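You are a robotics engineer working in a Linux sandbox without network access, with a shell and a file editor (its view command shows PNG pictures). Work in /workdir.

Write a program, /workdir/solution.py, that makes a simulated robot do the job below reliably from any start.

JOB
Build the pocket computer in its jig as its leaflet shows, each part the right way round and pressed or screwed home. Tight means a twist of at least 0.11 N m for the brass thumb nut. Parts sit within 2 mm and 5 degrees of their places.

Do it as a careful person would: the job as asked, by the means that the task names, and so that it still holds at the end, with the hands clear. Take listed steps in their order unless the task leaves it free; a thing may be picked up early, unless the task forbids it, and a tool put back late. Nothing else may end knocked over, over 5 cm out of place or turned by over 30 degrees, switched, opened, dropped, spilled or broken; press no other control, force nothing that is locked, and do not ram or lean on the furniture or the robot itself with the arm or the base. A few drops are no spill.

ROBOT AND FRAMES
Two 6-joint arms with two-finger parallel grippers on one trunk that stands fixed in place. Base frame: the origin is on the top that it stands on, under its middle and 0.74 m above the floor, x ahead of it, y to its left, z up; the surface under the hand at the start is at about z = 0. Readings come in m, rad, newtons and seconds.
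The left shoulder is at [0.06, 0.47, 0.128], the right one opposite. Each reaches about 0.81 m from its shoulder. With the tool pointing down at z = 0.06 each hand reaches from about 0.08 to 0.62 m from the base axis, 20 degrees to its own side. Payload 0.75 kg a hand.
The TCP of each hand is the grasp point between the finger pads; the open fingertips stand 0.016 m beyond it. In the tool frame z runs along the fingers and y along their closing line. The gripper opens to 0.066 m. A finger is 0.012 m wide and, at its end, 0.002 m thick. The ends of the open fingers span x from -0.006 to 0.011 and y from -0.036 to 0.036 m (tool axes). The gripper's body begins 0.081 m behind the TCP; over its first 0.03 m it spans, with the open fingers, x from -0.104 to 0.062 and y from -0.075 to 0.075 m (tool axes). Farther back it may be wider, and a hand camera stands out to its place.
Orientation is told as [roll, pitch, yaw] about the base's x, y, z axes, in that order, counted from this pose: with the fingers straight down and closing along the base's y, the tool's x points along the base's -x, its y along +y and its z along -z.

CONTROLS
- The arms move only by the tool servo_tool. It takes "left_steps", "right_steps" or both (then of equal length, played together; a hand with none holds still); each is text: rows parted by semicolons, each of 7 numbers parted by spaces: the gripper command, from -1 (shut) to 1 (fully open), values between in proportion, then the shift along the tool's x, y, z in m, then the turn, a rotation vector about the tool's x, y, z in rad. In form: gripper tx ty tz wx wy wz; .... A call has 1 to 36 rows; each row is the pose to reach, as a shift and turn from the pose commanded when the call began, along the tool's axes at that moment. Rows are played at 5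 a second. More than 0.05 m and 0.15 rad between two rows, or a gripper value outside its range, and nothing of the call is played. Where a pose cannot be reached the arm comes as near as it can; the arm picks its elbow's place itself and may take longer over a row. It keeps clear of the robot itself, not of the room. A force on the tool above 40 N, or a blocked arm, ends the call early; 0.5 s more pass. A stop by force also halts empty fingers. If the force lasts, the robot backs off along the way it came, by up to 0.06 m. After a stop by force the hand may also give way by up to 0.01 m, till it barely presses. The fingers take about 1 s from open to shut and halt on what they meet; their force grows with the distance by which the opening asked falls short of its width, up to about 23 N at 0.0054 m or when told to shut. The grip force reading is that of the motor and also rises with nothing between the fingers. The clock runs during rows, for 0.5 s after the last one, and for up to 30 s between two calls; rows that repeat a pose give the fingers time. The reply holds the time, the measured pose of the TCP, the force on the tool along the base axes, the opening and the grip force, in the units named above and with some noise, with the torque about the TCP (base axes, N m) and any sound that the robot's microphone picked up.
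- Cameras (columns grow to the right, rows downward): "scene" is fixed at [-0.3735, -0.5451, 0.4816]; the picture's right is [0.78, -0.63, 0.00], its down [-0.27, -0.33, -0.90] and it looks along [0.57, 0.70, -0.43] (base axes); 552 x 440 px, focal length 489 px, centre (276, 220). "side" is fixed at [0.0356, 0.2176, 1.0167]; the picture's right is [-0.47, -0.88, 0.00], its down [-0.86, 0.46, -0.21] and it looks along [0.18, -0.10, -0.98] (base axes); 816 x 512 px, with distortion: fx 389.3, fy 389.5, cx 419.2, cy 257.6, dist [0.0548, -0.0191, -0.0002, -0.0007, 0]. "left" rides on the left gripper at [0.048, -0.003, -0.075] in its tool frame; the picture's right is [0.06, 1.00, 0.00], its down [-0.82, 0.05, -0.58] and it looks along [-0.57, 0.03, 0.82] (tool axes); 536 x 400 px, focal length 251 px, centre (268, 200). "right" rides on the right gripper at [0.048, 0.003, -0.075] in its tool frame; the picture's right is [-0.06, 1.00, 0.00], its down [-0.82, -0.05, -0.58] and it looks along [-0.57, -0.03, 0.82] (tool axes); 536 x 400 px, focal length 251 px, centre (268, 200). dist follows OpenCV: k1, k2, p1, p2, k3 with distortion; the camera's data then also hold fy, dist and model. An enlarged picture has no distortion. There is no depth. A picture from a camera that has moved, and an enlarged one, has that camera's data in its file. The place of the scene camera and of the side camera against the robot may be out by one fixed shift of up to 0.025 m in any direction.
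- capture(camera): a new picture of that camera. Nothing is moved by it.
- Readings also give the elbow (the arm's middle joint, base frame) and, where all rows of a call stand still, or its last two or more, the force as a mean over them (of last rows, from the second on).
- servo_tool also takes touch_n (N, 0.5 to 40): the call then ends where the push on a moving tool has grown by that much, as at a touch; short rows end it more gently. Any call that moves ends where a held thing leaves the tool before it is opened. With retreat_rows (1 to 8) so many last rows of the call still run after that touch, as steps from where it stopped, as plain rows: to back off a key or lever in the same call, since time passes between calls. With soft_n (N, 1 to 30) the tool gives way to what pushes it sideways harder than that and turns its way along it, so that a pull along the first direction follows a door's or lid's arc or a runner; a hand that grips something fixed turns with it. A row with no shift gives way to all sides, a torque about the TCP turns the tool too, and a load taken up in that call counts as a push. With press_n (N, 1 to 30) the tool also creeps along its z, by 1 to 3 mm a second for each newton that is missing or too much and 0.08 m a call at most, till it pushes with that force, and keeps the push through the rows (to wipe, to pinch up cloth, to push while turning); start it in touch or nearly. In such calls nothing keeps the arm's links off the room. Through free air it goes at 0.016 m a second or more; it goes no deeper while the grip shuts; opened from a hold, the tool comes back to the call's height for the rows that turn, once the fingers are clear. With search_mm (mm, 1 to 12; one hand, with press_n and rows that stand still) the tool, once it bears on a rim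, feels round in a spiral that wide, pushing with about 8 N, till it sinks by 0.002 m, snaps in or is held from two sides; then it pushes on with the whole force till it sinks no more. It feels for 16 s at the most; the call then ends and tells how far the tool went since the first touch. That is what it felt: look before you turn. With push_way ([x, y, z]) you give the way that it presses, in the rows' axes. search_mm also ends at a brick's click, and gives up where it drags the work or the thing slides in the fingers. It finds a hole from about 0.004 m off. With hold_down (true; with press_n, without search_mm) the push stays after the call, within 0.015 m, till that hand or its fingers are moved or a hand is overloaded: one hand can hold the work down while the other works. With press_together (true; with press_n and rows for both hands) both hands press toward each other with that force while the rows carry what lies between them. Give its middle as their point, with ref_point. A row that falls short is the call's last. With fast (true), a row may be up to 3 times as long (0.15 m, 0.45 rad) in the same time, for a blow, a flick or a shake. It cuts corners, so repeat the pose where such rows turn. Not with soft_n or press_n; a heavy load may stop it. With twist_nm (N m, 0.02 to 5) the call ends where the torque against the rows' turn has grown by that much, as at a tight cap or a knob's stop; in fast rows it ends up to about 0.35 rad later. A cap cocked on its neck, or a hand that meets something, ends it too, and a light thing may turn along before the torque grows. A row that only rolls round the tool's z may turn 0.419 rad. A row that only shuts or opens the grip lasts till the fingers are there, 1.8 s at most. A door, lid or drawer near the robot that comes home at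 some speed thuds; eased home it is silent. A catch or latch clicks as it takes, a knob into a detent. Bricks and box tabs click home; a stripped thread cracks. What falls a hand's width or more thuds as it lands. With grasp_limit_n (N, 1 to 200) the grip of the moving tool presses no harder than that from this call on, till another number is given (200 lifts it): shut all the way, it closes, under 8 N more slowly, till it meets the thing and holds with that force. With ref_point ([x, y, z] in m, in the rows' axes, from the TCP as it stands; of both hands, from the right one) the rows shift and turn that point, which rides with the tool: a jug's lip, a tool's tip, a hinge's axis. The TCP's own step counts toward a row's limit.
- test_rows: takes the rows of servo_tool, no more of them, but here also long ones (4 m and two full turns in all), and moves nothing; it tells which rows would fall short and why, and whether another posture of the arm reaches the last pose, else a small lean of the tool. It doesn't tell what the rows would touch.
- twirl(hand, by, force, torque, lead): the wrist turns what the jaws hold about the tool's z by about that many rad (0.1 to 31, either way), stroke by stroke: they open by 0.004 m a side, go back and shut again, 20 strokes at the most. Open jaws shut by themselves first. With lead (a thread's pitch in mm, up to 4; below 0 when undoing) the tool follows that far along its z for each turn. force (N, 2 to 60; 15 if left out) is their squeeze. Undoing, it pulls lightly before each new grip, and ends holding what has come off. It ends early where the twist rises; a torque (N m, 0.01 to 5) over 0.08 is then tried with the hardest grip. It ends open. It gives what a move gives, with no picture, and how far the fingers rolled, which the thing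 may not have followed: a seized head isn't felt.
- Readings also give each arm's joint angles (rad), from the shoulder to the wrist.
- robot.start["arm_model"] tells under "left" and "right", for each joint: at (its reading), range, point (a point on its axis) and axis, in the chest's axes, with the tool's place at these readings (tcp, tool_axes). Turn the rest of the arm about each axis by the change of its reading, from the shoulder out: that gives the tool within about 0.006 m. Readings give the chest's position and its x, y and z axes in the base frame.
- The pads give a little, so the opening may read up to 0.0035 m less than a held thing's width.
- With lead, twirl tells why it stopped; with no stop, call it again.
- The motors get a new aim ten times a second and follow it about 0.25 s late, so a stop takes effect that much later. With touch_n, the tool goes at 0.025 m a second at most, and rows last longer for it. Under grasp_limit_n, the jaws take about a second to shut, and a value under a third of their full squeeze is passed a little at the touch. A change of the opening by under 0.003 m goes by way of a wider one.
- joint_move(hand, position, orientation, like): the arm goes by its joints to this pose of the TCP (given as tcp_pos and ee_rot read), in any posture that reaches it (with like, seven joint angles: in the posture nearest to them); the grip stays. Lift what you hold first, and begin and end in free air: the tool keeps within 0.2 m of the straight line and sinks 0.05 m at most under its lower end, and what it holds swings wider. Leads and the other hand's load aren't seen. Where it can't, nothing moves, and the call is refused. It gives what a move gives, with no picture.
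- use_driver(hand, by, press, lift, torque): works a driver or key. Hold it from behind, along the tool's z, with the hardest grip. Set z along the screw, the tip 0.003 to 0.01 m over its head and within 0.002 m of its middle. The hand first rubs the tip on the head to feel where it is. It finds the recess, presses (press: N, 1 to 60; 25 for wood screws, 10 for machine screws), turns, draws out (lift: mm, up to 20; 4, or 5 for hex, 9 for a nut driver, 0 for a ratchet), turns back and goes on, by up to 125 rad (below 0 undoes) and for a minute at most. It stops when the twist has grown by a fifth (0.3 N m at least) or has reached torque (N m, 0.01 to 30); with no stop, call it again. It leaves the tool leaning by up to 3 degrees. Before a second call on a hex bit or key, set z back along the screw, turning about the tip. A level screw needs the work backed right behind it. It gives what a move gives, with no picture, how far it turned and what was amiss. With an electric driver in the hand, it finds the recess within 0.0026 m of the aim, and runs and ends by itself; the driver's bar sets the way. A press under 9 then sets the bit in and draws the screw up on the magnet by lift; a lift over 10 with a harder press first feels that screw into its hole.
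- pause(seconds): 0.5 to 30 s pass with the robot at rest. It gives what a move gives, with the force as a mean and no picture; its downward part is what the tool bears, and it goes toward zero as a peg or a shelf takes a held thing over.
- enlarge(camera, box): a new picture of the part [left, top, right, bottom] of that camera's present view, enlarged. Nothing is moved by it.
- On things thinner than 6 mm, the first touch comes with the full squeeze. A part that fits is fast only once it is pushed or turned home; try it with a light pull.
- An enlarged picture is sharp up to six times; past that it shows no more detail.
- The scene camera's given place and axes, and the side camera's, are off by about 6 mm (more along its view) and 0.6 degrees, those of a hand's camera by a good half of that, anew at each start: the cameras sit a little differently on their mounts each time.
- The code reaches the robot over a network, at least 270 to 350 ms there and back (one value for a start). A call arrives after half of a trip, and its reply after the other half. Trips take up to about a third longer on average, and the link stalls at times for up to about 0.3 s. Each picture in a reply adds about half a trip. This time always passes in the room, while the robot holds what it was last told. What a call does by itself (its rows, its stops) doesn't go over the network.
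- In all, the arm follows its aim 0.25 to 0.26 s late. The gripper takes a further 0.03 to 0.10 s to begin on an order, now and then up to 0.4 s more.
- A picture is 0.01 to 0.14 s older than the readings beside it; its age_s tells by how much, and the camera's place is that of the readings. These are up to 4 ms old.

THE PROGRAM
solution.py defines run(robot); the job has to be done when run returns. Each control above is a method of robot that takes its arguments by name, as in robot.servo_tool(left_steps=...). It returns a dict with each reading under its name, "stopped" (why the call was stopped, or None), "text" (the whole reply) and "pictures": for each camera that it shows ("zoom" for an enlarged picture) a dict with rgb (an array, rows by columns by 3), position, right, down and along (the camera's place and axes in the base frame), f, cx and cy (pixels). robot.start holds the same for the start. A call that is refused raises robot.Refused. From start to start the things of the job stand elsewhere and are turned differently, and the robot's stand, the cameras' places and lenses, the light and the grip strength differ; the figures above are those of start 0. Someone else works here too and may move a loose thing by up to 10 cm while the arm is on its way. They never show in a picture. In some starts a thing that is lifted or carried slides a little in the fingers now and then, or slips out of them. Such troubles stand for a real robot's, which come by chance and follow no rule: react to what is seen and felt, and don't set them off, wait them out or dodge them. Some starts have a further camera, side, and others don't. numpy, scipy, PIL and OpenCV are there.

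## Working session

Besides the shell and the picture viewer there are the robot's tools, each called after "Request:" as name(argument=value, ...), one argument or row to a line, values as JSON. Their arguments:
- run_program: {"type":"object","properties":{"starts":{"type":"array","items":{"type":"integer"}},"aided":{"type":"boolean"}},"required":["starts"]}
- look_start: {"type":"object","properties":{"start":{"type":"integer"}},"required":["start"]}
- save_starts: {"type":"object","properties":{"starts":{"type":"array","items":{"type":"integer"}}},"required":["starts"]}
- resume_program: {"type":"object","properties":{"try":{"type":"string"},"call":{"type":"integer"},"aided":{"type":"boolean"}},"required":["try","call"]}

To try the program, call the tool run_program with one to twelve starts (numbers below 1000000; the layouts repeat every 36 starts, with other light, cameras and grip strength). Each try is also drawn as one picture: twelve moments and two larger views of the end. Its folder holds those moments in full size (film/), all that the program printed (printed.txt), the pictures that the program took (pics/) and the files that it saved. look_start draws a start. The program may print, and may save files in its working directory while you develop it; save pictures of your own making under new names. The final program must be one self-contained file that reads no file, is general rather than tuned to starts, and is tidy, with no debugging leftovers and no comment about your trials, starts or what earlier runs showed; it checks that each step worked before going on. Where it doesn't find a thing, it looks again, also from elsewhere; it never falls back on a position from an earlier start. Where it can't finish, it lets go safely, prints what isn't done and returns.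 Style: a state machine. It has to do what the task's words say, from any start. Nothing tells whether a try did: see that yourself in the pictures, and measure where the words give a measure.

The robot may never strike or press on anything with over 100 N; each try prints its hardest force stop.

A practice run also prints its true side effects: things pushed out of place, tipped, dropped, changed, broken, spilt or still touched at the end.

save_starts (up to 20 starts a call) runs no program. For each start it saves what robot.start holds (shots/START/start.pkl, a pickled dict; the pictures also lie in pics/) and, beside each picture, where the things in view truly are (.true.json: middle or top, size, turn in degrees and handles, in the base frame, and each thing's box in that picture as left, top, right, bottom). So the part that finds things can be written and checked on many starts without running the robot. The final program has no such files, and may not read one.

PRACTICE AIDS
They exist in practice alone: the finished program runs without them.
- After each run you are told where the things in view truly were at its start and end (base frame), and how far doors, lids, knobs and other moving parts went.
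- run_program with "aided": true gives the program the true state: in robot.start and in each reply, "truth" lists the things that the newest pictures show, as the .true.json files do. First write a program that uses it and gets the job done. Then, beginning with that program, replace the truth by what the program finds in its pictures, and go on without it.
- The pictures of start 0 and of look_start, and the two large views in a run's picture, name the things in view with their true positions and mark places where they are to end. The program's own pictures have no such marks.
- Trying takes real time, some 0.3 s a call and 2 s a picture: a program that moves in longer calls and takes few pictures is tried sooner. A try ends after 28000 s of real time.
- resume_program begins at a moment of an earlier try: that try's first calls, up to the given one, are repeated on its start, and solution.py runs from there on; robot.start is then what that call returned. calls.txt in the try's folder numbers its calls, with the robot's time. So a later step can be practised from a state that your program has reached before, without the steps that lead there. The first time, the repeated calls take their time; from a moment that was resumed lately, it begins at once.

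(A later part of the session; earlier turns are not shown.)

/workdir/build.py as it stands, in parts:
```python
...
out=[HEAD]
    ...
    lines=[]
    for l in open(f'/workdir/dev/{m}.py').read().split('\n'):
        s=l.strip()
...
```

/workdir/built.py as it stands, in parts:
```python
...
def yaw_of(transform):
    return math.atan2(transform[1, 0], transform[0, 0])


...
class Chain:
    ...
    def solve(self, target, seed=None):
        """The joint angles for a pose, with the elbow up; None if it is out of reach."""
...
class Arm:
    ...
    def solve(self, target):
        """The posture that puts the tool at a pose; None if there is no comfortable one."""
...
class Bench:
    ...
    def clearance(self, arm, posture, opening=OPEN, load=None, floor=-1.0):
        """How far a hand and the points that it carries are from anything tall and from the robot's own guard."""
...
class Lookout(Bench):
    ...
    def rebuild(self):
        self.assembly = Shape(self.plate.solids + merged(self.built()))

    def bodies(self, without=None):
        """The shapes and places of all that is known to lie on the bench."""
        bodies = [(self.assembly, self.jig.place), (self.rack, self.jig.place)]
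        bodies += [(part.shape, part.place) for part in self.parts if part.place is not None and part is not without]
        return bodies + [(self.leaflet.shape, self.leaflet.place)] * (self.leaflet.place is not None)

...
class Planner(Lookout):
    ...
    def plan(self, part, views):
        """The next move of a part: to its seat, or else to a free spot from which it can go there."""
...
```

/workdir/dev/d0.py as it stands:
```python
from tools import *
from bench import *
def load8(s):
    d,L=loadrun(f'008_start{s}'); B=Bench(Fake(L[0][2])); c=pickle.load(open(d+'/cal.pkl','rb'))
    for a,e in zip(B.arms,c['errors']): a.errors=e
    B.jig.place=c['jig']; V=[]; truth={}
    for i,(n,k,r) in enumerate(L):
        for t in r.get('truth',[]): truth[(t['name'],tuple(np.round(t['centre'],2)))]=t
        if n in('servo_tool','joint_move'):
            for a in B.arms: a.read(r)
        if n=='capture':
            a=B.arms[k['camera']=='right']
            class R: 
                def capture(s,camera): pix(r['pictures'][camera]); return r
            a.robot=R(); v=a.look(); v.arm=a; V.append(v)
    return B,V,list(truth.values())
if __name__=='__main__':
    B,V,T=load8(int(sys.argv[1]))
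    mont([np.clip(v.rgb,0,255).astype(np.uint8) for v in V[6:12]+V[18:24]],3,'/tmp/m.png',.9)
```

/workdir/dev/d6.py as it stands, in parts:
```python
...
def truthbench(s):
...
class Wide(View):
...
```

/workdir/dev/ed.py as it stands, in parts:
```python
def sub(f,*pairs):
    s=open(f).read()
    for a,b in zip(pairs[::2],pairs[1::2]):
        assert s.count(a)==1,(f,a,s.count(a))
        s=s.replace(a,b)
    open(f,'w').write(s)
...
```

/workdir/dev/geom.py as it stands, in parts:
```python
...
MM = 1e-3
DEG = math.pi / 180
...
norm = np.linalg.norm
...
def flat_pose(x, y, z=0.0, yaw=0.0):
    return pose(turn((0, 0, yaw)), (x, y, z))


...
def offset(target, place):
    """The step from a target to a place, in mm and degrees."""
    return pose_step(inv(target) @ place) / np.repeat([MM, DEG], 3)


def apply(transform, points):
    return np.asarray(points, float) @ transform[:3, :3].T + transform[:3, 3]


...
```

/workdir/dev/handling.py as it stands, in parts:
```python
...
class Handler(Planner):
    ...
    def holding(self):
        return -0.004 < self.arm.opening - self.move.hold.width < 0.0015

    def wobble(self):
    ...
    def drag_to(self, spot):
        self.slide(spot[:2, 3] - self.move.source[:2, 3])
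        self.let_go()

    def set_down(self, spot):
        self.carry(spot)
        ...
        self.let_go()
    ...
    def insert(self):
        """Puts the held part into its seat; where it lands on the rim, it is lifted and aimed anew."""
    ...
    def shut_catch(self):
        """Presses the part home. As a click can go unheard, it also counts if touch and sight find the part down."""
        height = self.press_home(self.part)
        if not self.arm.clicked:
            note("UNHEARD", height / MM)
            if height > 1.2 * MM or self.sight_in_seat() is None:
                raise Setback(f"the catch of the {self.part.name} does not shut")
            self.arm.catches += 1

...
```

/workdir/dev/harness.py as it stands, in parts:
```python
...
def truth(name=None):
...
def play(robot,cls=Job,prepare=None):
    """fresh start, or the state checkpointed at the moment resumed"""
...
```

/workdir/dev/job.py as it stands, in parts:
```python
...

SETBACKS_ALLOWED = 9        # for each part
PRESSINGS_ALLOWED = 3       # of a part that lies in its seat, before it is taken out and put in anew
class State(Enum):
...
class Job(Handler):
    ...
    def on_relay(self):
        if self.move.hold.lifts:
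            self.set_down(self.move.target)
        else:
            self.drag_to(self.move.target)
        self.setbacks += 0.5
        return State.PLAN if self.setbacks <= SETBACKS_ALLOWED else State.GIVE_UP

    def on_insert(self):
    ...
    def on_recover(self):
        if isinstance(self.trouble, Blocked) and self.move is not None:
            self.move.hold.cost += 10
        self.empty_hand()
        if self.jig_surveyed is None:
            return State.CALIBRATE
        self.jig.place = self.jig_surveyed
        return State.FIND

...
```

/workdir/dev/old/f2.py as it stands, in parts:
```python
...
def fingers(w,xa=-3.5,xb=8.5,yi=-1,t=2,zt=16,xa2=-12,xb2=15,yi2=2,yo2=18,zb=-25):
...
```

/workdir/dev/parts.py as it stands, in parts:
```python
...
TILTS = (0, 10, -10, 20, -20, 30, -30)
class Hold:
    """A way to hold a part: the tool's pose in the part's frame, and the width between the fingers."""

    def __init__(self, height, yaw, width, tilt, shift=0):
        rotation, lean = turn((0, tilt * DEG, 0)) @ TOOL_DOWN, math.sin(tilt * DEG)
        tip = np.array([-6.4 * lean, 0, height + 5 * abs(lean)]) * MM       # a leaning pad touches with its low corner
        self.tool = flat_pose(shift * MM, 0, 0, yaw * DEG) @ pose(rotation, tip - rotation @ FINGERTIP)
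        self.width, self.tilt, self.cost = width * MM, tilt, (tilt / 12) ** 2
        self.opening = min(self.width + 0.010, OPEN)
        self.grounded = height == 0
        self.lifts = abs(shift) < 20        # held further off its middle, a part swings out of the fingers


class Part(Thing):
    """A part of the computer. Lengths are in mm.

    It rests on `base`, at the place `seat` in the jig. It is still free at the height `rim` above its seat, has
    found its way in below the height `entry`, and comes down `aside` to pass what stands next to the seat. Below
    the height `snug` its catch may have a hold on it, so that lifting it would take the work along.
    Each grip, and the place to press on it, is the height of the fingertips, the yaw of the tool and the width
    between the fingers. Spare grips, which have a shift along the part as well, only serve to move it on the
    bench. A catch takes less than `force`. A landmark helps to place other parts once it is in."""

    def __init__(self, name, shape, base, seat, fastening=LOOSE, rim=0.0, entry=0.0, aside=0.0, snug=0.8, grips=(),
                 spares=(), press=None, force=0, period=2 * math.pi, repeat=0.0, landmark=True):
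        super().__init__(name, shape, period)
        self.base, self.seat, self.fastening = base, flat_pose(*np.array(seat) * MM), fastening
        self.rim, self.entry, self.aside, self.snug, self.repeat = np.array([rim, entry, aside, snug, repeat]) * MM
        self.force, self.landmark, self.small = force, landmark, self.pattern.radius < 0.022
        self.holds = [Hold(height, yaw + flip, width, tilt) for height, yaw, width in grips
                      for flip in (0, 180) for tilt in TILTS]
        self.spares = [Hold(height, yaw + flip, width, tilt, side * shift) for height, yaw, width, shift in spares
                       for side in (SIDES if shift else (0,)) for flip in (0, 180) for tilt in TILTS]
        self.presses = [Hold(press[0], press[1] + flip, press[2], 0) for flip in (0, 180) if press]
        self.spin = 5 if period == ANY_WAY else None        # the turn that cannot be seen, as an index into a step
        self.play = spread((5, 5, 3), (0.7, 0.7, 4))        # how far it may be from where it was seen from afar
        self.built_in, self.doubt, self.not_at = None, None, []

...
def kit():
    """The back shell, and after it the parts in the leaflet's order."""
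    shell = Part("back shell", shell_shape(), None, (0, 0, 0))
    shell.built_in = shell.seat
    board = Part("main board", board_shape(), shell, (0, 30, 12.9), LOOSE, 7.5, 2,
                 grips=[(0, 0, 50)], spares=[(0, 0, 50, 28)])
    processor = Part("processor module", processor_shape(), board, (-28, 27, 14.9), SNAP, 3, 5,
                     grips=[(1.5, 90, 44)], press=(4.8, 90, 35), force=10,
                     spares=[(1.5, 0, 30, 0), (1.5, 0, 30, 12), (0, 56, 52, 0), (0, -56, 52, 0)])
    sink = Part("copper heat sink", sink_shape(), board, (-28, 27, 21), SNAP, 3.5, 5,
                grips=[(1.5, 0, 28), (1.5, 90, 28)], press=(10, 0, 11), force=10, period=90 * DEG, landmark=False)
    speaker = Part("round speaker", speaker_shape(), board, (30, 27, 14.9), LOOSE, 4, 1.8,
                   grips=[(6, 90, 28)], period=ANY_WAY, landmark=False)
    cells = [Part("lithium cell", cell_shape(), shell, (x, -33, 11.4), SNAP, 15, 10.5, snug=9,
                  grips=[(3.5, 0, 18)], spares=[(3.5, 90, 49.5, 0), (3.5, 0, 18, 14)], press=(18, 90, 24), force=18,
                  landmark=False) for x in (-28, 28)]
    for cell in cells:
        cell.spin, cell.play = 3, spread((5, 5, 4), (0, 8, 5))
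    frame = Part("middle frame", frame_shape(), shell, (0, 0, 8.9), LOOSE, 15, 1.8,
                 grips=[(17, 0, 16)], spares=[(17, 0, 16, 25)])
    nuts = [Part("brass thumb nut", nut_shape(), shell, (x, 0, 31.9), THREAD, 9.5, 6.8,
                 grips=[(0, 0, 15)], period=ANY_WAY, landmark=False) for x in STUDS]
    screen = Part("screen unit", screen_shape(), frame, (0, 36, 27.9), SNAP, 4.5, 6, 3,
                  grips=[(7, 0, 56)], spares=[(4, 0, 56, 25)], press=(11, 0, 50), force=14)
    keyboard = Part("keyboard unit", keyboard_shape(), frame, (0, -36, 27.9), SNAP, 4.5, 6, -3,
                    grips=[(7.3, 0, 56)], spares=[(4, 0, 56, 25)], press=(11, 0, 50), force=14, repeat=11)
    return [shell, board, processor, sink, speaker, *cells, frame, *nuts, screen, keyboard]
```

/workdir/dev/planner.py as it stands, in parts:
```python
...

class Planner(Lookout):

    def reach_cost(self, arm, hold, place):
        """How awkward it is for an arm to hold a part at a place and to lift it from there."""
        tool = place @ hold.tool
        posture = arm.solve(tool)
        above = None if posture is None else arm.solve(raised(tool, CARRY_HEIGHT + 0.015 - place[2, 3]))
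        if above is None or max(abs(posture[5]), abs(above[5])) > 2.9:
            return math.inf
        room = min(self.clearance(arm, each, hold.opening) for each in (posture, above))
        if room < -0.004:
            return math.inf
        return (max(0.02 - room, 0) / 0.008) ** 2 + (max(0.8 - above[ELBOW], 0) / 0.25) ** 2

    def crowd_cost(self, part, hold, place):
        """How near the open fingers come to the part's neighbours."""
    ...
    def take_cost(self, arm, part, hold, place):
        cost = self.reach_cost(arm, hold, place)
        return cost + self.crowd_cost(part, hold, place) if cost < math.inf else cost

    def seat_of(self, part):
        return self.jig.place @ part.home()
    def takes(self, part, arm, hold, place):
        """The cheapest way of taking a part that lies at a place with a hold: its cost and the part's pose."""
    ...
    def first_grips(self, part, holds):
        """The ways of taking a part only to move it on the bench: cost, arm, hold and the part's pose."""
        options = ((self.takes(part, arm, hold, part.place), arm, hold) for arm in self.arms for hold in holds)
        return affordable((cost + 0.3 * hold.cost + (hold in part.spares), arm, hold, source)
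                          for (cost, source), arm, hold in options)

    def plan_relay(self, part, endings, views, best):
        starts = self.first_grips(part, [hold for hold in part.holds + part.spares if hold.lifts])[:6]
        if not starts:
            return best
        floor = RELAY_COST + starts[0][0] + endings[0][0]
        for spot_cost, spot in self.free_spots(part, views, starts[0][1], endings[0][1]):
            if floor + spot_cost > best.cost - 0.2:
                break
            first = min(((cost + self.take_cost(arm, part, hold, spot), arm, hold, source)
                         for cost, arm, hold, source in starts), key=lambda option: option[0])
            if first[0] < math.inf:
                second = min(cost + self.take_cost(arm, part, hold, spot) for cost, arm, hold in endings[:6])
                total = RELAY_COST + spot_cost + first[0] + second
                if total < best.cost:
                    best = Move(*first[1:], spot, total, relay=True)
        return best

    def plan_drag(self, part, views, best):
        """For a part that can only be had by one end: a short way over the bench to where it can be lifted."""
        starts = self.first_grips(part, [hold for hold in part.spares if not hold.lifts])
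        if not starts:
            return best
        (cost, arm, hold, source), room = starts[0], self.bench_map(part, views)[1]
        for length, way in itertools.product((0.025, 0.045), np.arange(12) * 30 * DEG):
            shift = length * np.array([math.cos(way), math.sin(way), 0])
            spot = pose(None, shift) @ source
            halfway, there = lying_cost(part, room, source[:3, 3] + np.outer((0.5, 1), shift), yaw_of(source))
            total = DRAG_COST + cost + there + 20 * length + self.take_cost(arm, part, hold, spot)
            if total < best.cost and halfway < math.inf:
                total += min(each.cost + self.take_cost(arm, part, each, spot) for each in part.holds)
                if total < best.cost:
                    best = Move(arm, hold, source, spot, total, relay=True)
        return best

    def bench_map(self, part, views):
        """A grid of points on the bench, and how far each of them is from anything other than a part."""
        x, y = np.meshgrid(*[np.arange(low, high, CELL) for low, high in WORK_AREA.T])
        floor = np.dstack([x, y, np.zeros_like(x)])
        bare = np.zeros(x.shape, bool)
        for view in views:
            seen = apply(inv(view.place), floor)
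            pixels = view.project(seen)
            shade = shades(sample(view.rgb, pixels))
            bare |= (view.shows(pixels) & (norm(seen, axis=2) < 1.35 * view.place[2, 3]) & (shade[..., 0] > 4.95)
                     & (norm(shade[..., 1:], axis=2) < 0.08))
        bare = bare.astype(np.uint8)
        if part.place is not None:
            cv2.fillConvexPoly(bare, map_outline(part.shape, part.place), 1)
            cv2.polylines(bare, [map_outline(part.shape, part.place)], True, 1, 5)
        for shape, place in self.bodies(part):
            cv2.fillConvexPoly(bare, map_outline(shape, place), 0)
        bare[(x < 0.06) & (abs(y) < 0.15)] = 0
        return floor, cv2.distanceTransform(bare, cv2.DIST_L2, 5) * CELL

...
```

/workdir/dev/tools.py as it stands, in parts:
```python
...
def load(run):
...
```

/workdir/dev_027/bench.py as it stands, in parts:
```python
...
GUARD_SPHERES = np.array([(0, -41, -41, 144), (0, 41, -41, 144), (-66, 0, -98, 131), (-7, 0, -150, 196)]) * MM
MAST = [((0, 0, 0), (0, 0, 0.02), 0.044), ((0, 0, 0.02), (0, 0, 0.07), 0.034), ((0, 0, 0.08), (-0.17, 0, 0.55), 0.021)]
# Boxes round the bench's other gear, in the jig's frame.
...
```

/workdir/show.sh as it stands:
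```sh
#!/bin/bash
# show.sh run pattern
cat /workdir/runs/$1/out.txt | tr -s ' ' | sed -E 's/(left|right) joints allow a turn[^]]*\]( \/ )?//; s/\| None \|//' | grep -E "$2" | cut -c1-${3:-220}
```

```bash
cd /workdir; cp -r dev dev_030; cat > /tmp/e3.py <<'EOF'
import sys; sys.path.insert(0,'/workdir/dev')
from ed import *
H='/workdir/dev/handling.py'; J='/workdir/dev/job.py'; P='/workdir/dev/planner.py'; K='/workdir/dev/parts.py'; B='/workdir/dev/bench.py'
sub(H,'if height > 1.2 * MM or','if height > (1 + 0.25 * self.pressings) * MM or',
'''        return -0.004 < self.arm.opening - self.move.hold.width < 0.0015
''','''        return -self.move.hold.give < self.arm.opening - self.move.hold.width < 0.0015
''')
sub(B,'MAST = [((0, 0, 0), (0, 0, 0.02), 0.044)','MAST = [((0, 0, 0), (0, 0, 0.01), 0.058)')
sub(K,
'''    def __init__(self, height, yaw, width, tilt, shift=0):
''','''    def __init__(self, height, yaw, width, tilt, x=0, y=0, lifts=True):
''',
'flat_pose(shift * MM, 0, 0, yaw * DEG)','flat_pose(x * MM, y * MM, 0, yaw * DEG)',
'''        self.grounded = height == 0
        self.lifts = abs(shift) < 20        # held further off its middle, a part swings out of the fingers
''','''        self.grounded, self.lifts = height == 0, lifts
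        self.give = 0.004 if lifts else 0.33 * self.width       # how much further the fingers may close on the part
''',
'''    between the fingers. Spare grips, which have a shift along the part as well, only serve to move it on the
    bench. A catch takes less than `force`. A landmark helps to place other parts once it is in."""''',
'''    between the fingers. Spare grips, which have a shift along the part as well, only serve to move it on the
    bench; tugs, with a shift along and across it, are only good for dragging it out of a tight spot. A catch
    takes less than `force`. A landmark helps to place other parts once it is in."""''',
'''spares=(), press=None,''','''spares=(), tugs=(), press=None,''',
'''        self.presses = [Hold''','''        self.tugs = [Hold(height, yaw + flip, width, tilt, side * x, y, False) for height, yaw, width, x, y in tugs
                     for side in (SIDES if x else (0,)) for flip in (0, 180) for tilt in TILTS + (40, -40)]
        self.presses = [Hold''',
'''                 grips=[(0, 0, 50)], spares=[(0, 0, 50, 28)])''',
'''                 grips=[(0, 0, 50)],
                 tugs=[(0, 0, 50, 28, 0), (0, 0, 50, 46, 0), (3.5, 90, 24, 0, -23), (3.5, 90, 13.7, 28, 22)])''',
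'''(0, -56, 52, 0)])''','''(0, -56, 52, 0)],
                     tugs=[(1.5, 28, 40, 0, 0), (1.5, -28, 40, 0, 0)])''',
'''force=10, period=90 * DEG, landmark=False)''','''force=10, period=90 * DEG, landmark=False,
                tugs=[(0.5, 22, 35, 0, 0), (0.5, 45, 39, 0, 0), (0.5, -22, 35, 0, 0)])''',
'spares=[(17, 0, 16, 25)]','tugs=[(17, 0, 16, 25, 0)]',
'grips=[(7, 0, 56)], spares=[(4, 0, 56, 25)]','grips=[(7, 0, 56)], tugs=[(4, 0, 56, 25, 0)]',
'grips=[(7.3, 0, 56)], spares=[(4, 0, 56, 25)]','grips=[(7.3, 0, 56)], tugs=[(4, 0, 56, 25, 0)]')
sub(P,
'''0.3 * hold.cost + (hold in part.spares),''','''0.3 * hold.cost + (hold not in part.holds),''',
'''[hold for hold in part.holds + part.spares if hold.lifts]''','part.holds + part.spares',
'''[hold for hold in part.spares if not hold.lifts]''','part.tugs',
'''For a part that can only be had by one end: a short''','''For a part in a tight spot: a short''',
'''itertools.product((0.025, 0.045),''','''itertools.product((0.025, 0.05, 0.08),''',
'''        bare = bare.astype(np.uint8)
''','''        bare = (bare & ((x > 0.06) | (abs(y) > 0.15))).astype(np.uint8)
''',
'''        bare[(x < 0.06) & (abs(y) < 0.15)] = 0
''','',
'''class Planner(Lookout):

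''','''class Planner(Lookout):
    """Chooses the hand, the hold and the way for each part."""

    def __init__(self, robot):
        super().__init__(robot)
        self.barred = []        # arms, with poses in which they have been blocked

''',
'''        cost = self.reach_cost(arm, hold, place)
        return cost + self.crowd_cost(part, hold, place) if cost < math.inf else cost
''','''        cost = self.reach_cost(arm, hold, place)
        cost += sum(10 for other, tool in self.barred if other is arm and norm(offset(tool, place @ hold.tool)) < 8)
        return cost + self.crowd_cost(part, hold, place) if cost < math.inf else cost
''')
sub(J,
'''        if self.move.hold.lifts:
            self.set_down(self.move.target)
        else:
            self.drag_to(self.move.target)
        self.setbacks += 0.5
        return State.PLAN if self.setbacks <= SETBACKS_ALLOWED else State.GIVE_UP
''','''        lifts = self.move.hold.lifts
        (self.set_down if lifts else self.drag_to)(self.move.target)
        self.setbacks += 0.5
        if self.setbacks > SETBACKS_ALLOWED:
            return State.GIVE_UP
        return State.PLAN if lifts else State.FIND
''',
'''            self.move.hold.cost += 10
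''','''            self.move.hold.cost += 10
            self.barred.append((self.move.arm, self.move.source @ self.move.hold.tool))
''',
'SETBACKS_ALLOWED = 9        #','SETBACKS_ALLOWED = 12       #')
EOF
python /tmp/e3.py; python build.py; grep -n "def offset" -A6 dev/geom.py
cat > dev/mc3.py <<'EOF'
from d6 import *
import collections
rng=np.random.default_rng(int(sys.argv[1])); out=[]
def poly(shape,place): return cv2.convexHull((apply(place,shape.corners)[:,:2]*1000).astype(np.float32))
for s in range(int(sys.argv[1]),36,2):
    B=truthbench(s)
    if not B.known: continue
    for i,p in enumerate(B.parts):
        if p.place is None: continue
        home=p.place; n=0
        for k in range(200):
            if n>=(16 if i==0 else 8 if i<3 else 4): break
            a,d=rng.uniform(0,6.283),rng.uniform(.05,.1); p.place=flat_pose(d*math.cos(a),d*math.sin(a))@home@flat_pose(0,0,0,rng.uniform(-.3,.3))
            mine=poly(p.shape,p.place)
            if any(cv2.intersectConvexConvex(mine,poly(sh,pl))[0]>0 for sh,pl in B.bodies(p)): continue
            if -cv2.pointPolygonTest(mine,(0,0),True)<42 or min(-cv2.pointPolygonTest(mine,tuple(1000*a.chain.points[0,:2]),True) for a in B.arms)<(65 if p.shape.high[2]<.0105 else 106): continue
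            n+=1; best=math.inf
            for h in sorted(p.holds,key=lambda h:h.cost)+p.spares:
                for arm in B.arms:
                    if norm(p.place[:2,3]-arm.chain.points[0,:2])<.72: best=min(best,B.takes(p,arm,h,p.place)[0]+.3*h.cost)
                if best<3: break
            out.append((s,i,p.name,p.place,best))
        p.place=None
pickle.dump(out,open(f'/tmp/mc{sys.argv[1]}.pkl','wb'))
EOF
cd dev; time (python mc3.py 0 & python mc3.py 1; wait)
```

```text
/workdir/built.py 2239 lines; longest 120 over 120: 0
48:def offset(target, place):
49-    """The step from a target to a place, in mm and degrees."""
50-    return pose_step(inv(target) @ place) / np.repeat([MM, DEG], 3)
51-
52-
53-def apply(transform, points):
54-    return np.asarray(points, float) @ transform[:3, :3].T + transform[:3, 3]Traceback (most recent call last):
  File "/workdir/dev/mc3.py", line 20, in <module>
    if norm(p.place[:2,3]-arm.chain.points[0,:2])<.72: best=min(best,B.takes(p,arm,h,p.place)[0]+.3*h.cost)
                                                                     ~~~~~~~^^^^^^^^^^^^^^^^^
  File "/workdir/dev/planner.py", line 76, in takes
    poses, seat = [place @ twist for twist in part.turns()], self.seat_of(part)
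                                                             ~~~~~~~~~~~~^^^^^^
  File "/workdir/dev/planner.py", line 72, in seat_of
    return self.jig.place @ part.home()
                            ~~~~~~~~~^^
  File "/workdir/dev/parts.py", line 64, in home
    return self.base.built_in @ inv(self.base.seat) @ self.seat
           ~~~~~~~~~~~~~~~~~~~^~~~~~~~~~~~~~~~~~~~~
ValueError: matmul: Input operand 0 does not have enough dimensions (has 0, gufunc core with signature (n?,k),(k,m?)->(n?,m?) requires 1)
Traceback (most recent call last):
  File "/workdir/dev/mc3.py", line 20, in <module>
    if norm(p.place[:2,3]-arm.chain.points[0,:2])<.72: best=min(best,B.takes(p,arm,h,p.place)[0]+.3*h.cost)
                                                                     ~~~~~~~^^^^^^^^^^^^^^^^^
  File "/workdir/dev/planner.py", line 76, in takes
    poses, seat = [place @ twist for twist in part.turns()], self.seat_of(part)
                                                             ~~~~~~~~~~~~^^^^^^
  File "/workdir/dev/planner.py", line 72, in seat_of
    return self.jig.place @ part.home()
                            ~~~~~~~~~^^
  File "/workdir/dev/parts.py", line 64, in home
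    return self.base.built_in @ inv(self.base.seat) @ self.seat
           ~~~~~~~~~~~~~~~~~~~^~~~~~~~~~~~~~~~~~~~~
ValueError: matmul: Input operand 0 does not have enough dimensions (has 0, gufunc core with signature (n?,k),(k,m?)->(n?,m?) requires 1)

real	0m0.960s
user	0m1.502s
sys	0m0.121s
```

```bash
cd /workdir/dev; sed -i 's/^        if p.place is None: continue/        if p.place is None: p.built_in=p.seat; continue/; s/^        p.place=None$/        p.place=None; p.built_in=p.seat; B.rebuild()/' mc3.py; time (python mc3.py 0 & python mc3.py 1; wait)
cat > mc4.py <<'EOF'
from d6 import *
import collections
R=pickle.load(open(f'/tmp/mc{sys.argv[1]}.pkl','rb')); res=[]
for s,i,name,place,best in R:
    if best<4: res.append((name,'easy')); continue
    B=truthbench(s)
    for q in B.parts[:i]: q.place=None; q.built_in=q.seat
    B.rebuild(); p=B.parts[i]; p.place=place; txt=''; t0=time.time(); v='ok'
    for k in range(4):
        try: m=B.plan(p,[Wide()])
        except Setback as e: txt+='FAIL'; v='fail'; break
        room=B.clearance(m.arm,m.arm.solve(m.source@m.hold.tool),m.hold.opening)
        txt+=f' {m.arm.hand[0]} t{m.hold.tilt} room{room*1e3:.0f} crowd{B.crowd_cost(p,m.hold,m.source):.0f} c{m.cost:.1f}'+(' TUG' if not m.hold.lifts else '')
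        if k==0 and room<.002: v='tight'
        if not m.relay: break
        p.place=m.target; txt+=' >'
    res.append((name,v))
    print(s,name,place[:2,3].round(3),round(yaw_of(place)/DEG),f'best {best:.0f}',txt,f'{time.time()-t0:.0f}s',flush=True)
print(collections.Counter(res))
EOF
time (python mc4.py 0 > /tmp/a0.txt & python mc4.py 1 > /tmp/a1.txt; wait); cat /tmp/a0.txt /tmp/a1.txt | cut -c1-220
```

```text
0 processor module [ 0.43 -0.29] -123 best inf FAIL 1s
0 copper heat sink [ 0.06 -0.02] -107 best 4  l t10 room2 crowd0 c5.9 4s
0 screen unit [0.46 0.29] -121 best 7  l t20 room16 crowd0 c8.1 TUG > l t0 room28 crowd0 c0.0 2s
4 processor module [ 0.12 -0.38] -153 best inf  r t30 room-2 crowd0 c17.9 TUG > r t10 room19 crowd0 c0.7 3s
6 main board [ 0.09 -0.02] -82 best 9  l t0 room24 crowd0 c7.4 TUG > r t0 room14 crowd0 c0.7 3s
10 main board [ 0.31 -0.23] 162 best 16  r t0 room93 crowd0 c7.1 TUG > r t0 room161 crowd0 c0.0 3s
10 copper heat sink [ 0.23 -0.43] -6 best 6  r t0 room18 crowd0 c6.5 TUG > r t0 room36 crowd0 c0.0 6s
10 copper heat sink [ 0.35 -0.44] -5 best inf  r t-20 room1 crowd0 c13.5 TUG > r t0 room24 crowd0 c0.0 5s
10 lithium cell [0.06 0.04] -33 best 7  l t10 room-1 crowd0 c10.7 > l t0 room43 crowd0 c0.0 2s
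12 round speaker [ 0.42 -0.49] 147 best inf FAIL 6s
12 round speaker [ 0.43 -0.46] 156 best inf FAIL 6s
12 lithium cell [0.06 0.04] -24 best 7  l t20 room1 crowd0 c10.2 > l t0 room43 crowd0 c0.0 2s
12 brass thumb nut [ 0.05 -0.  ] -95 best inf FAIL 4s
18 middle frame [0.04 0.29] 5 best 5  l t10 room2 crowd0 c5.8 2s
22 main board [ 0.23 -0.21] 4 best 6  r t-10 room139 crowd6 c6.7 3s
22 copper heat sink [-0.03 -0.07] -171 best inf FAIL 4s
22 copper heat sink [ 0.06 -0.01] -152 best inf  r t20 room1 crowd0 c13.3 TUG > l t0 room28 crowd0 c0.0 5s
22 copper heat sink [ 0.04 -0.05] -171 best inf  r t10 room1 crowd0 c12.7 TUG > l t0 room23 crowd0 c0.0 4s
22 screen unit [0.42 0.27] 93 best inf  l t-20 room10 crowd0 c9.2 TUG > l t0 room15 crowd0 c0.3 1s
22 keyboard unit [ 0.44 -0.39] 4 best inf  r t30 room2 crowd0 c14.2 TUG > r t0 room17 crowd0 c0.1 1s
26 copper heat sink [ 0.06 -0.  ] 100 best 9  l t10 room-4 crowd0 c9.5 4s
26 copper heat sink [0.06 0.02] 91 best inf  l t20 room-1 crowd0 c14.5 TUG > l t0 room21 crowd0 c0.0 4s
26 copper heat sink [ 0.06 -0.05] 91 best inf  r t20 room10 crowd0 c9.9 TUG > r t0 room14 crowd0 c0.6 5s
26 keyboard unit [ 0.39 -0.43] 41 best inf FAIL 1s
28 main board [ 0.2  -0.17] -19 best 15  r t0 room125 crowd0 c6.5 TUG > r t10 room108 crowd0 c1.3 2s
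28 processor module [ 0.41 -0.33] -53 best inf  r t20 room-3 crowd0 c16.7 TUG > r t0 room23 crowd0 c2.7 > l t0 room37 crowd0 c0.0 4s
28 copper heat sink [ 0.06 -0.04] 102 best inf  l t20 room12 crowd0 c8.9 TUG > l t0 room19 crowd0 c0.0 4s
30 main board [ 0.05 -0.34] 128 best 8  r t0 room21 crowd0 c7.0 TUG > r t10 room32 crowd0 c0.7 3s
32 processor module [ 0.15 -0.42] 136 best inf FAIL 1s
32 copper heat sink [ 0.06 -0.01] 115 best inf  r t20 room0 crowd0 c13.9 TUG > l t0 room31 crowd0 c0.0 4s
32 copper heat sink [ 0.07 -0.01] 122 best inf  r t20 room11 crowd0 c9.1 TUG > l t0 room28 crowd0 c0.0 3s
34 main board [0.1 0. ] -66 best 6  l t10 room-1 crowd0 c7.8 2s
34 main board [ 0.07 -0.04] -93 best inf  l t0 room36 crowd0 c7.6 TUG > l t0 room18 crowd0 c0.1 1s
34 main board [0.1  0.01] -75 best 11  l t0 room31 crowd0 c8.3 TUG > l t0 room24 crowd0 c0.0 2s
34 main board [ 0.08 -0.01] -66 best inf  l t0 room26 crowd0 c8.1 TUG > r t10 room13 crowd0 c1.4 1s
34 main board [0.11 0.  ] -76 best 6  l t10 room1 crowd0 c6.6 2s
34 main board [ 0.07 -0.01] -92 best inf  l t10 room27 crowd0 c7.8 TUG > l t0 room19 crowd0 c0.0 1s
34 brass thumb nut [-0.02 -0.07] -89 best 5  r t20 room4 crowd0 c7.7 > l t0 room56 crowd0 c0.0 3s
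Counter({('main board', 'easy'): 229, ('lithium cell', 'easy'): 118, ('brass thumb nut', 'easy'): 118, ('processor module', 'easy'): 116, ('copper heat sink', 'easy'): 108, ('middle frame', 'easy'): 59, ('round speaker',
3 main board [ 0.15 -0.09] -23 best 9  l t0 room38 crowd0 c7.6 TUG > l t10 room29 crowd0 c1.1 3s
3 middle frame [0.14 0.31] 24 best 7  l t0 room-2 crowd0 c7.3 1s
13 main board [ 0.22 -0.27] -104 best 15  r t0 room70 crowd0 c6.5 TUG > r t0 room66 crowd0 c0.0 3s
13 processor module [ 0.37 -0.42] 168 best 8  r t20 room-2 crowd0 c10.6 2s
13 copper heat sink [ 0.03 -0.34] -47 best 5  r t30 room7 crowd0 c7.3 > l t0 room54 crowd0 c0.0 6s
13 copper heat sink [ 0.02 -0.34] -41 best 5  r t30 room5 crowd0 c8.2 > l t0 room54 crowd0 c0.0 7s
17 middle frame [0.17 0.33] -150 best 6  l t10 room1 crowd0 c6.5 2s
19 main board [ 0.17 -0.23] -35 best 16  r t0 room81 crowd0 c6.5 TUG > r t0 room95 crowd0 c0.0 3s
21 main board [ 0.14 -0.33] 145 best inf  r t0 room42 crowd0 c7.6 TUG > r t0 room14 crowd0 c0.6 3s
21 main board [ 0.09 -0.38] 165 best inf  r t30 room6 crowd0 c27.2 TUG > r t0 room35 crowd0 c7.0 TUG > r t0 room23 crowd0 c0.0 7s
21 main board [ 0.02 -0.31] 171 best 8  r t0 room38 crowd0 c7.0 TUG > r t0 room23 crowd0 c0.0 4s
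21 main board [ 0.05 -0.35] 161 best inf  r t30 room16 crowd0 c9.8 TUG > r t0 room18 crowd0 c0.1 4s
21 main board [ 0.09 -0.38] 168 best inf  r t30 room3 crowd0 c27.8 TUG > r t0 room32 crowd0 c7.0 TUG > r t0 room23 crowd0 c0.0 7s
21 main board [ 0.06 -0.36] 159 best inf  r t30 room13 crowd0 c10.4 TUG > r t0 room16 crowd0 c0.2 4s
21 main board [ 0.16 -0.36] 171 best 9  r t0 room19 crowd0 c7.0 TUG > r t0 room23 crowd0 c0.0 4s
21 main board [ 0.16 -0.34] 158 best inf  r t0 room38 crowd0 c7.0 TUG > r t0 room25 crowd0 c0.0 4s
27 main board [ 0.43 -0.16] 99 best 4  r t0 room3 crowd0 c4.6 1s
27 main board [ 0.44 -0.24] 102 best 5  r t10 room2 crowd0 c5.6 2s
27 main board [ 0.44 -0.18] 102 best 6  r t0 room43 crowd0 c6.6 TUG > r t0 room18 crowd0 c0.1 4s
27 main board [ 0.45 -0.17] 93 best inf  r t0 room37 crowd0 c7.1 TUG > r t0 room32 crowd0 c0.0 2s
29 screen unit [0.55 0.36] 178 best 5  l t-10 room-1 crowd0 c7.8 2s
35 main board [ 0.03 -0.34] -178 best inf  r t0 room22 crowd0 c7.6 TUG > r t0 room21 crowd0 c0.0 3s
35 main board [-0.01 -0.33] 171 best 7  r t0 room20 crowd0 c7.0 TUG > r t0 room27 crowd0 c0.0 4s
35 main board [ 0.01 -0.34] 177 best inf  r t0 room18 crowd0 c7.1 TUG > r t0 room19 crowd0 c0.0 3s
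35 main board [-0.   -0.36] -174 best inf  r t20 room20 crowd0 c8.4 TUG > r t0 room20 crowd0 c0.0 3s
35 brass thumb nut [ 0.03 -0.04] 159 best inf FAIL 3s
Counter({('main board', 'easy'): 189, ('lithium cell', 'easy'): 104, ('processor module', 'easy'): 103, ('brass thumb nut', 'easy'): 103, ('copper heat sink', 'easy'): 102, ('round speaker', 'easy'): 52, ('keyboard unit'
real	1m9.671s
user	1m57.425s
sys	0m0.096s

real	2m1.810s
user	3m30.617s
sys	0m1.795s
```

```bash
cd /workdir; ls runs/030_start4032/ck runs/029_start1029/ck | tr '\n' ' '; cat > dev/sol_one.py <<'EOF'
import sys; sys.path.insert(0,'/workdir/dev')
from harness import *
class X(Job):
    def inspect(self):
        try: super().inspect()
        finally: truth(self.part.name)
    def on_next_part(self): return State.FINISH
    def on_find(self):
        r=super().on_find(); truth(self.part.name); return r
    def on_recover(self):
        if self.part: truth(self.part.name)
        return super().on_recover()
def prepare(B,state):
    B.__dict__.setdefault('barred',[]); B.__dict__.setdefault('pressings',0)
def run(robot): play(robot,X,prepare)
EOF
cp dev/sol_one.py solution.py; echo /workdir/runs/030_start4032/ck/215.pkl > resume.txt
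```

```text
runs/029_start1029/ck: 157.pkl 163.pkl 169.pkl 175.pkl 181.pkl 187.pkl 193.pkl 199.pkl 52.pkl 91.pkl 97.pkl views157.pkl views52.pkl  runs/030_start4032/ck: 117.pkl 145.pkl 159.pkl 203.pkl 209.pkl 215.pkl 220.pkl 228.pkl 233.pkl 241.pkl 246.pkl 254.pkl 259.pkl 267.pkl 272.pkl 280.pkl 285.pkl 293.pkl 298.pkl 306.pkl 311.pkl 319.pkl 52.pkl 81.pkl 96.pkl views52.pkl 
```

Request:
resume_program(
  try="030_start4032",
  call=215,
  aided=true,
)

```text
start 4032: the program ran to its end; ended at 516 s after 53 calls; force stops 0; side effects: none; picture: runs/033_start4032/film.png
truly, at the start (base frame, m): main board middle [0.314, -0.174, 0.005], turned -98.0 degrees; round speaker middle [0.109, -0.263, 0.006], turned 160.0 degrees; middle frame middle [0.063, 0.25, 0.012], turned -134.0 degrees; processor module middle [0.396, -0.195, 0.004], turned -115.0 degrees; copper heat sink middle [0.122, 0.003, 0.005], turned -98.0 degrees; lithium cell middle [0.375, 0.19, 0.013], turned -90.0 degrees; lithium cell middle [0.426, 0.141, 0.009], turned 124.0 degrees; brass thumb nut middle [0.224, -0.006, 0.006], turned 151.0 degrees; brass thumb nut middle [0.275, -0.012, 0.006], turned -44.0 degrees; screen unit middle [0.392, 0.336, 0.006], turned -105.0 degrees; keyboard unit middle [0.381, -0.019, 0.006], turned 123.0 degrees; back shell middle [0.245, 0.15, 0.023], turned -90.0 degrees; pocket computer leaflet middle [0.572, 0.048, 0.133], turned -92.0 degrees; red banana plug middle [0.175, -0.288, 0.006], turned -1.0 degrees; yellow banana plug middle [0.241, -0.308, 0.006], turned -1.0 degrees; black banana plug middle [0.305, -0.333, 0.006], turned -1.0 degrees
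truly, at the end (base frame, m): main board middle [0.276, 0.149, 0.018], turned -90.0 degrees; round speaker middle [0.109, -0.263, 0.006], turned 160.0 degrees; middle frame middle [0.063, 0.25, 0.012], turned -134.0 degrees; processor module middle [0.273, 0.177, 0.019], turned -90.0 degrees; copper heat sink middle [0.273, 0.177, 0.026], turned 180.0 degrees; lithium cell middle [0.375, 0.19, 0.013], turned -90.0 degrees; lithium cell middle [0.426, 0.141, 0.009], turned 124.0 degrees; brass thumb nut middle [0.224, -0.006, 0.006], turned 151.0 degrees; brass thumb nut middle [0.275, -0.012, 0.006], turned -44.0 degrees; screen unit middle [0.392, 0.336, 0.006], turned -105.0 degrees; keyboard unit middle [0.381, -0.019, 0.006], turned 123.0 degrees; black banana plug middle [0.305, -0.333, 0.006], turned -1.0 degrees; yellow banana plug middle [0.241, -0.308, 0.006], turned -1.0 degrees; green banana plug middle [0.274, -0.478, 0.006], turned -1.0 degrees; red banana plug middle [0.175, -0.288, 0.006], turned -1.0 degrees; blue banana plug middle [0.208, -0.488, 0.006], turned -1.0 degrees
Not done: round speaker, lithium cell, lithium cell, middle frame, brass thumb nut, brass thumb nut, screen unit, keyboard unit (the copper heat sink is not where it was).
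```

```bash
cd /workdir; ./show.sh 033_start4032 '.' 180 | head -45; echo /workdir/runs/029_start1029/ck/157.pkl > resume.txt
```

```text
#215 STATE State.PLAN copper heat sink 
#218 plan right 20 12.31 True [57.09 32.93 -0.08] [107.09 32.93 -0.08] 
#218 STATE State.TAKE copper heat sink 
#220 follow copper heat sink [0.76 s0.63 n62 l0.93 v1.00 f1.0] [-0.99 1.88 0.01 0.05 -0.05 2.47] o001
#222 follow copper heat sink [0.76 s0.65 n108 l0.89 v1.00 f1.0] [ 0.24 0.17 -0.09 0.08 0.01 -0.66] o002
#224 follow copper heat sink [0.68 s0.52 n167 l0.89 v1.00 f1.0] [ 0.07 -0.17 -0. -0.53 0.23 -0.35] o003
#224 take miss [ 1.27 -1.56 -0.3 -0.08 -0.45 -0.7 ] 
#225 closed 27.20 
#227 gripped copper heat sink [0.32 s0.13 n979 l0.81 v0.93 f1.0] [ 1.52 -1.17 0.01 -0.06 0.07 0.03] o004
#227 STATE State.RELAY copper heat sink 
#232 STATE State.FIND copper heat sink 
#235 discover copper heat sink [0.96 s0.96 n56 l0.95 v1.00 f1.0] [109.42 34.84 -0.03] o005
#235 truth [('eat sink', [0.105, 0.034, 0.005], [0.0, 0.01], -65.0, 0)] 
#235 STATE State.PLAN copper heat sink 
#235 plan left 0 0.00 False [109.42 34.84 -0.03] [274.94 180.7 21. ] 
#237 jig [0.00 s0.96 n823 l0.00 v0.00 f0.0] [ 0.88 -0.58 -0.38 -0.06 0.27 -0.1 ] o006
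#237 base main board [0.00 s0.97 n364 l0.00 v0.00 f0.0] [-0.02 0.07 0. 0. -0. -0.02] o007
#237 STATE State.TAKE copper heat sink 
#239 follow copper heat sink [0.94 s0.93 n136 l0.95 v1.00 f1.0] [ 0.26 0.42 -0.07 0.03 -0.01 -0.32] o008
#241 follow copper heat sink [0.76 s0.64 n213 l0.89 v1.00 f1.0] [ 0.11 -0.04 -0.24 -0.08 -0.03 -0.11] o009
#243 follow copper heat sink [0.75 s0.67 n250 l0.85 v1.00 f1.0] [-0.08 0.03 -0.36 -0.29 0.32 -0.05] o010
#243 take miss [-0.59 0.99 0.81 -0.49 -0.43 -0.01] 
#244 closed 27.40 
#246 gripped copper heat sink [0.80 s0.73 n1362 l0.88 v1.00 f1.0] [ 0.26 1.19 -0.13 0.46 -0.16 -0.05] o011
#246 STATE State.INSERT copper heat sink 
#249 held copper heat sink [0.82 s0.77 n1345 l0.87 v1.00 f1.0] [0.82 s0.77 n1337 l0.87 v1.00 f1.0] [ 0.08 0.03 -0.06 0.3 -0.11 0.04] o012
#252 held copper heat sink [0.81 s0.76 n1342 l0.87 v1.00 f1.0] [0.82 s0.77 n1350 l0.87 v1.00 f1.0] [ 0.01 -0.01 0.05 -0.06 -0.03 0.02] o013
#252 jig [0.00 s0.96 n517 l0.00 v0.00 f0.0] [-0.04 0.08 -0.16 0.04 0.03 0.01] o014
#252 misfit [ 3.18 -1.86 40.52 -0.25 -0.33 -0.1 ] 
#255 held copper heat sink [0.81 s0.77 n1325 l0.86 v1.00 f1.0] [0.81 s0.77 n1330 l0.86 v1.00 f1.0] [-0.05 -0.01 0.09 -0.05 0.12 0.02] o015
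#255 jig [0.00 s0.95 n448 l0.00 v0.00 f0.0] [ 0.57 -0.07 -0.1 0.02 -0.06 -0. ] o016
#255 misfit [-0.47 -1.38 8.01 0.08 0.46 -0.07] 
#258 held copper heat sink [0.82 s0.79 n1341 l0.86 v1.00 f1.0] [0.82 s0.78 n1343 l0.86 v1.00 f1.0] [-0.01 -0.01 0.04 -0.06 0.05 -0. ] o017
#258 jig [0.00 s0.95 n449 l0.00 v0.00 f0.0] [ 0.33 -0.02 -0.2 0.02 -0.03 0.02] o018
#258 misfit [-0.48 -0.5 6.57 0.38 0.62 0.14] 
#259 push 4 [-0.05 -1.18 -3.41 0.54 0.31 0.05] F[-1. 0. 2.] Mz 0.04 w27.4 
#260 push 4 [-0.37 -0.49 -1.62 0.43 0.37 0.17] F[-2. 2. 5.] Mz 0.03 w27.4 
#261 push 4 [ 0.01 0.41 -0.84 0.26 0.48 0.06] F[-0. 1. 7.] Mz -0.01 w27.4 
#262 HEARD snap 
#262 push 4 [0.42 0.8 0.16 0.32 0.59 0. ] F[-1. 3. 6.] Mz 0.04 w27.4 
#266 STATE State.PRESS copper heat sink 
#266 STATE State.INSPECT copper heat sink 
#267 jig [0.00 s0.96 n735 l0.00 v0.00 f0.0] [-0.23 0.46 0.31 -0.11 0.18 0.03] o019
#267 INSPECT copper heat sink [0.83 s0.73 n146 l0.94 v1.00 f1.0] [-0.09 0.11 0.32 0.01 -0.16 -0.33] 0 o020
#267 truth [('eat sink', [0.273, 0.177, 0.026], [0.021, 0.031], 180.0, 0)] 
```

Request:
resume_program(
  try="029_start1029",
  call=157,
  aided=true,
)

```text
start 1029: the program ran to its end; ended at 452 s after 61 calls; force stops 0; side effects: none; picture: runs/034_start1029/film.png
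truly, at the start (base frame, m): main board middle [0.084, -0.309, 0.005], turned 160.0 degrees; round speaker middle [0.227, -0.149, 0.006], turned -162.0 degrees; middle frame middle [0.148, 0.271, 0.012], turned -40.0 degrees; processor module middle [0.537, -0.225, 0.004], turned 69.0 degrees; copper heat sink middle [0.279, 0.126, 0.005], turned -8.0 degrees; lithium cell middle [0.432, -0.065, 0.009], turned 157.0 degrees; lithium cell middle [0.122, 0.004, 0.009], turned 87.0 degrees; brass thumb nut middle [0.303, -0.115, 0.006], turned -47.0 degrees; brass thumb nut middle [0.139, -0.229, 0.006], turned -57.0 degrees; screen unit middle [0.385, 0.291, 0.006], turned -129.0 degrees; keyboard unit middle [0.371, -0.248, 0.006], turned -81.0 degrees; back shell middle [0.245, 0.0, 0.023], turned -90.0 degrees; pocket computer leaflet middle [0.578, 0.039, 0.133], turned -89.0 degrees; black banana plug middle [0.305, -0.483, 0.006], turned -1.0 degrees; yellow banana plug middle [0.241, -0.458, 0.006], turned -1.0 degrees; red banana plug middle [0.175, -0.438, 0.006], turned -1.0 degrees
truly, at the end (base frame, m): main board middle [0.275, 0.0, 0.018], turned -90.0 degrees; round speaker middle [0.227, -0.149, 0.006], turned -162.0 degrees; middle frame middle [0.148, 0.271, 0.012], turned -40.0 degrees; processor module middle [0.537, -0.225, 0.004], turned 69.0 degrees; copper heat sink middle [0.279, 0.126, 0.005], turned -8.0 degrees; lithium cell middle [0.432, -0.065, 0.009], turned 157.0 degrees; lithium cell middle [0.122, 0.004, 0.009], turned 87.0 degrees; brass thumb nut middle [0.303, -0.115, 0.006], turned -47.0 degrees; brass thumb nut middle [0.139, -0.229, 0.006], turned -57.0 degrees; screen unit middle [0.385, 0.291, 0.006], turned -129.0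 degrees; keyboard unit middle [0.371, -0.248, 0.006], turned -81.0 degrees; yellow banana plug middle [0.241, -0.458, 0.006], turned -1.0 degrees; red banana plug middle [0.175, -0.438, 0.006], turned -1.0 degrees; black banana plug middle [0.305, -0.483, 0.006], turned -1.0 degrees; scorched board middle [0.25, 0.605, 0.008], turned -97.0 degrees; green banana plug middle [0.274, -0.628, 0.006], turned -1.0 degrees
Not done: processor module, copper heat sink, round speaker, lithium cell, lithium cell, middle frame, brass thumb nut, brass thumb nut, screen unit, keyboard unit (no hand can take the main board).
```

```bash
cd /workdir; rm -f resume.txt; ./show.sh 034_start1029 'plan|SETBACK|closed|truth|HEARD' 170; python build.py solution.py; cp solution.py final_035.py; rm -rf dev_035; cp -r dev dev_035; python -m pyflakes solution.py 2>&1 | head; python -c "import solution"; grep -n "note\|# dev\|open(" solution.py | head
```

```text
#157 truth [('in board', [0.086, -0.364, 0.005], [0.0, 0.009], 160.0, 0)] 
#163 truth [('in board', [0.086, -0.364, 0.005], [0.0, 0.009], 160.0, 0)] 
#165 plan right 20 9.70 True [ 92.03 -360.78 -0.31] [ 92.03 -280.78 -0.31] 
#172 closed 22.90 
#180 truth [('in board', [0.085, -0.284, 0.005], [0.0, 0.009], 160.0, 0)] 
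#180 plan right 0 1.35 False [ 90.6 -280.53 -0.63] [280.83 2.29 12.9 ] 
#194 closed 49.10 
#217 truth [('in board', [0.275, 0.0, 0.018], [0.013, 0.022], -90.0, 0)] 
solution.py 2239 lines; longest 120 over 120: 0
python3.13: No module named pyflakes
```

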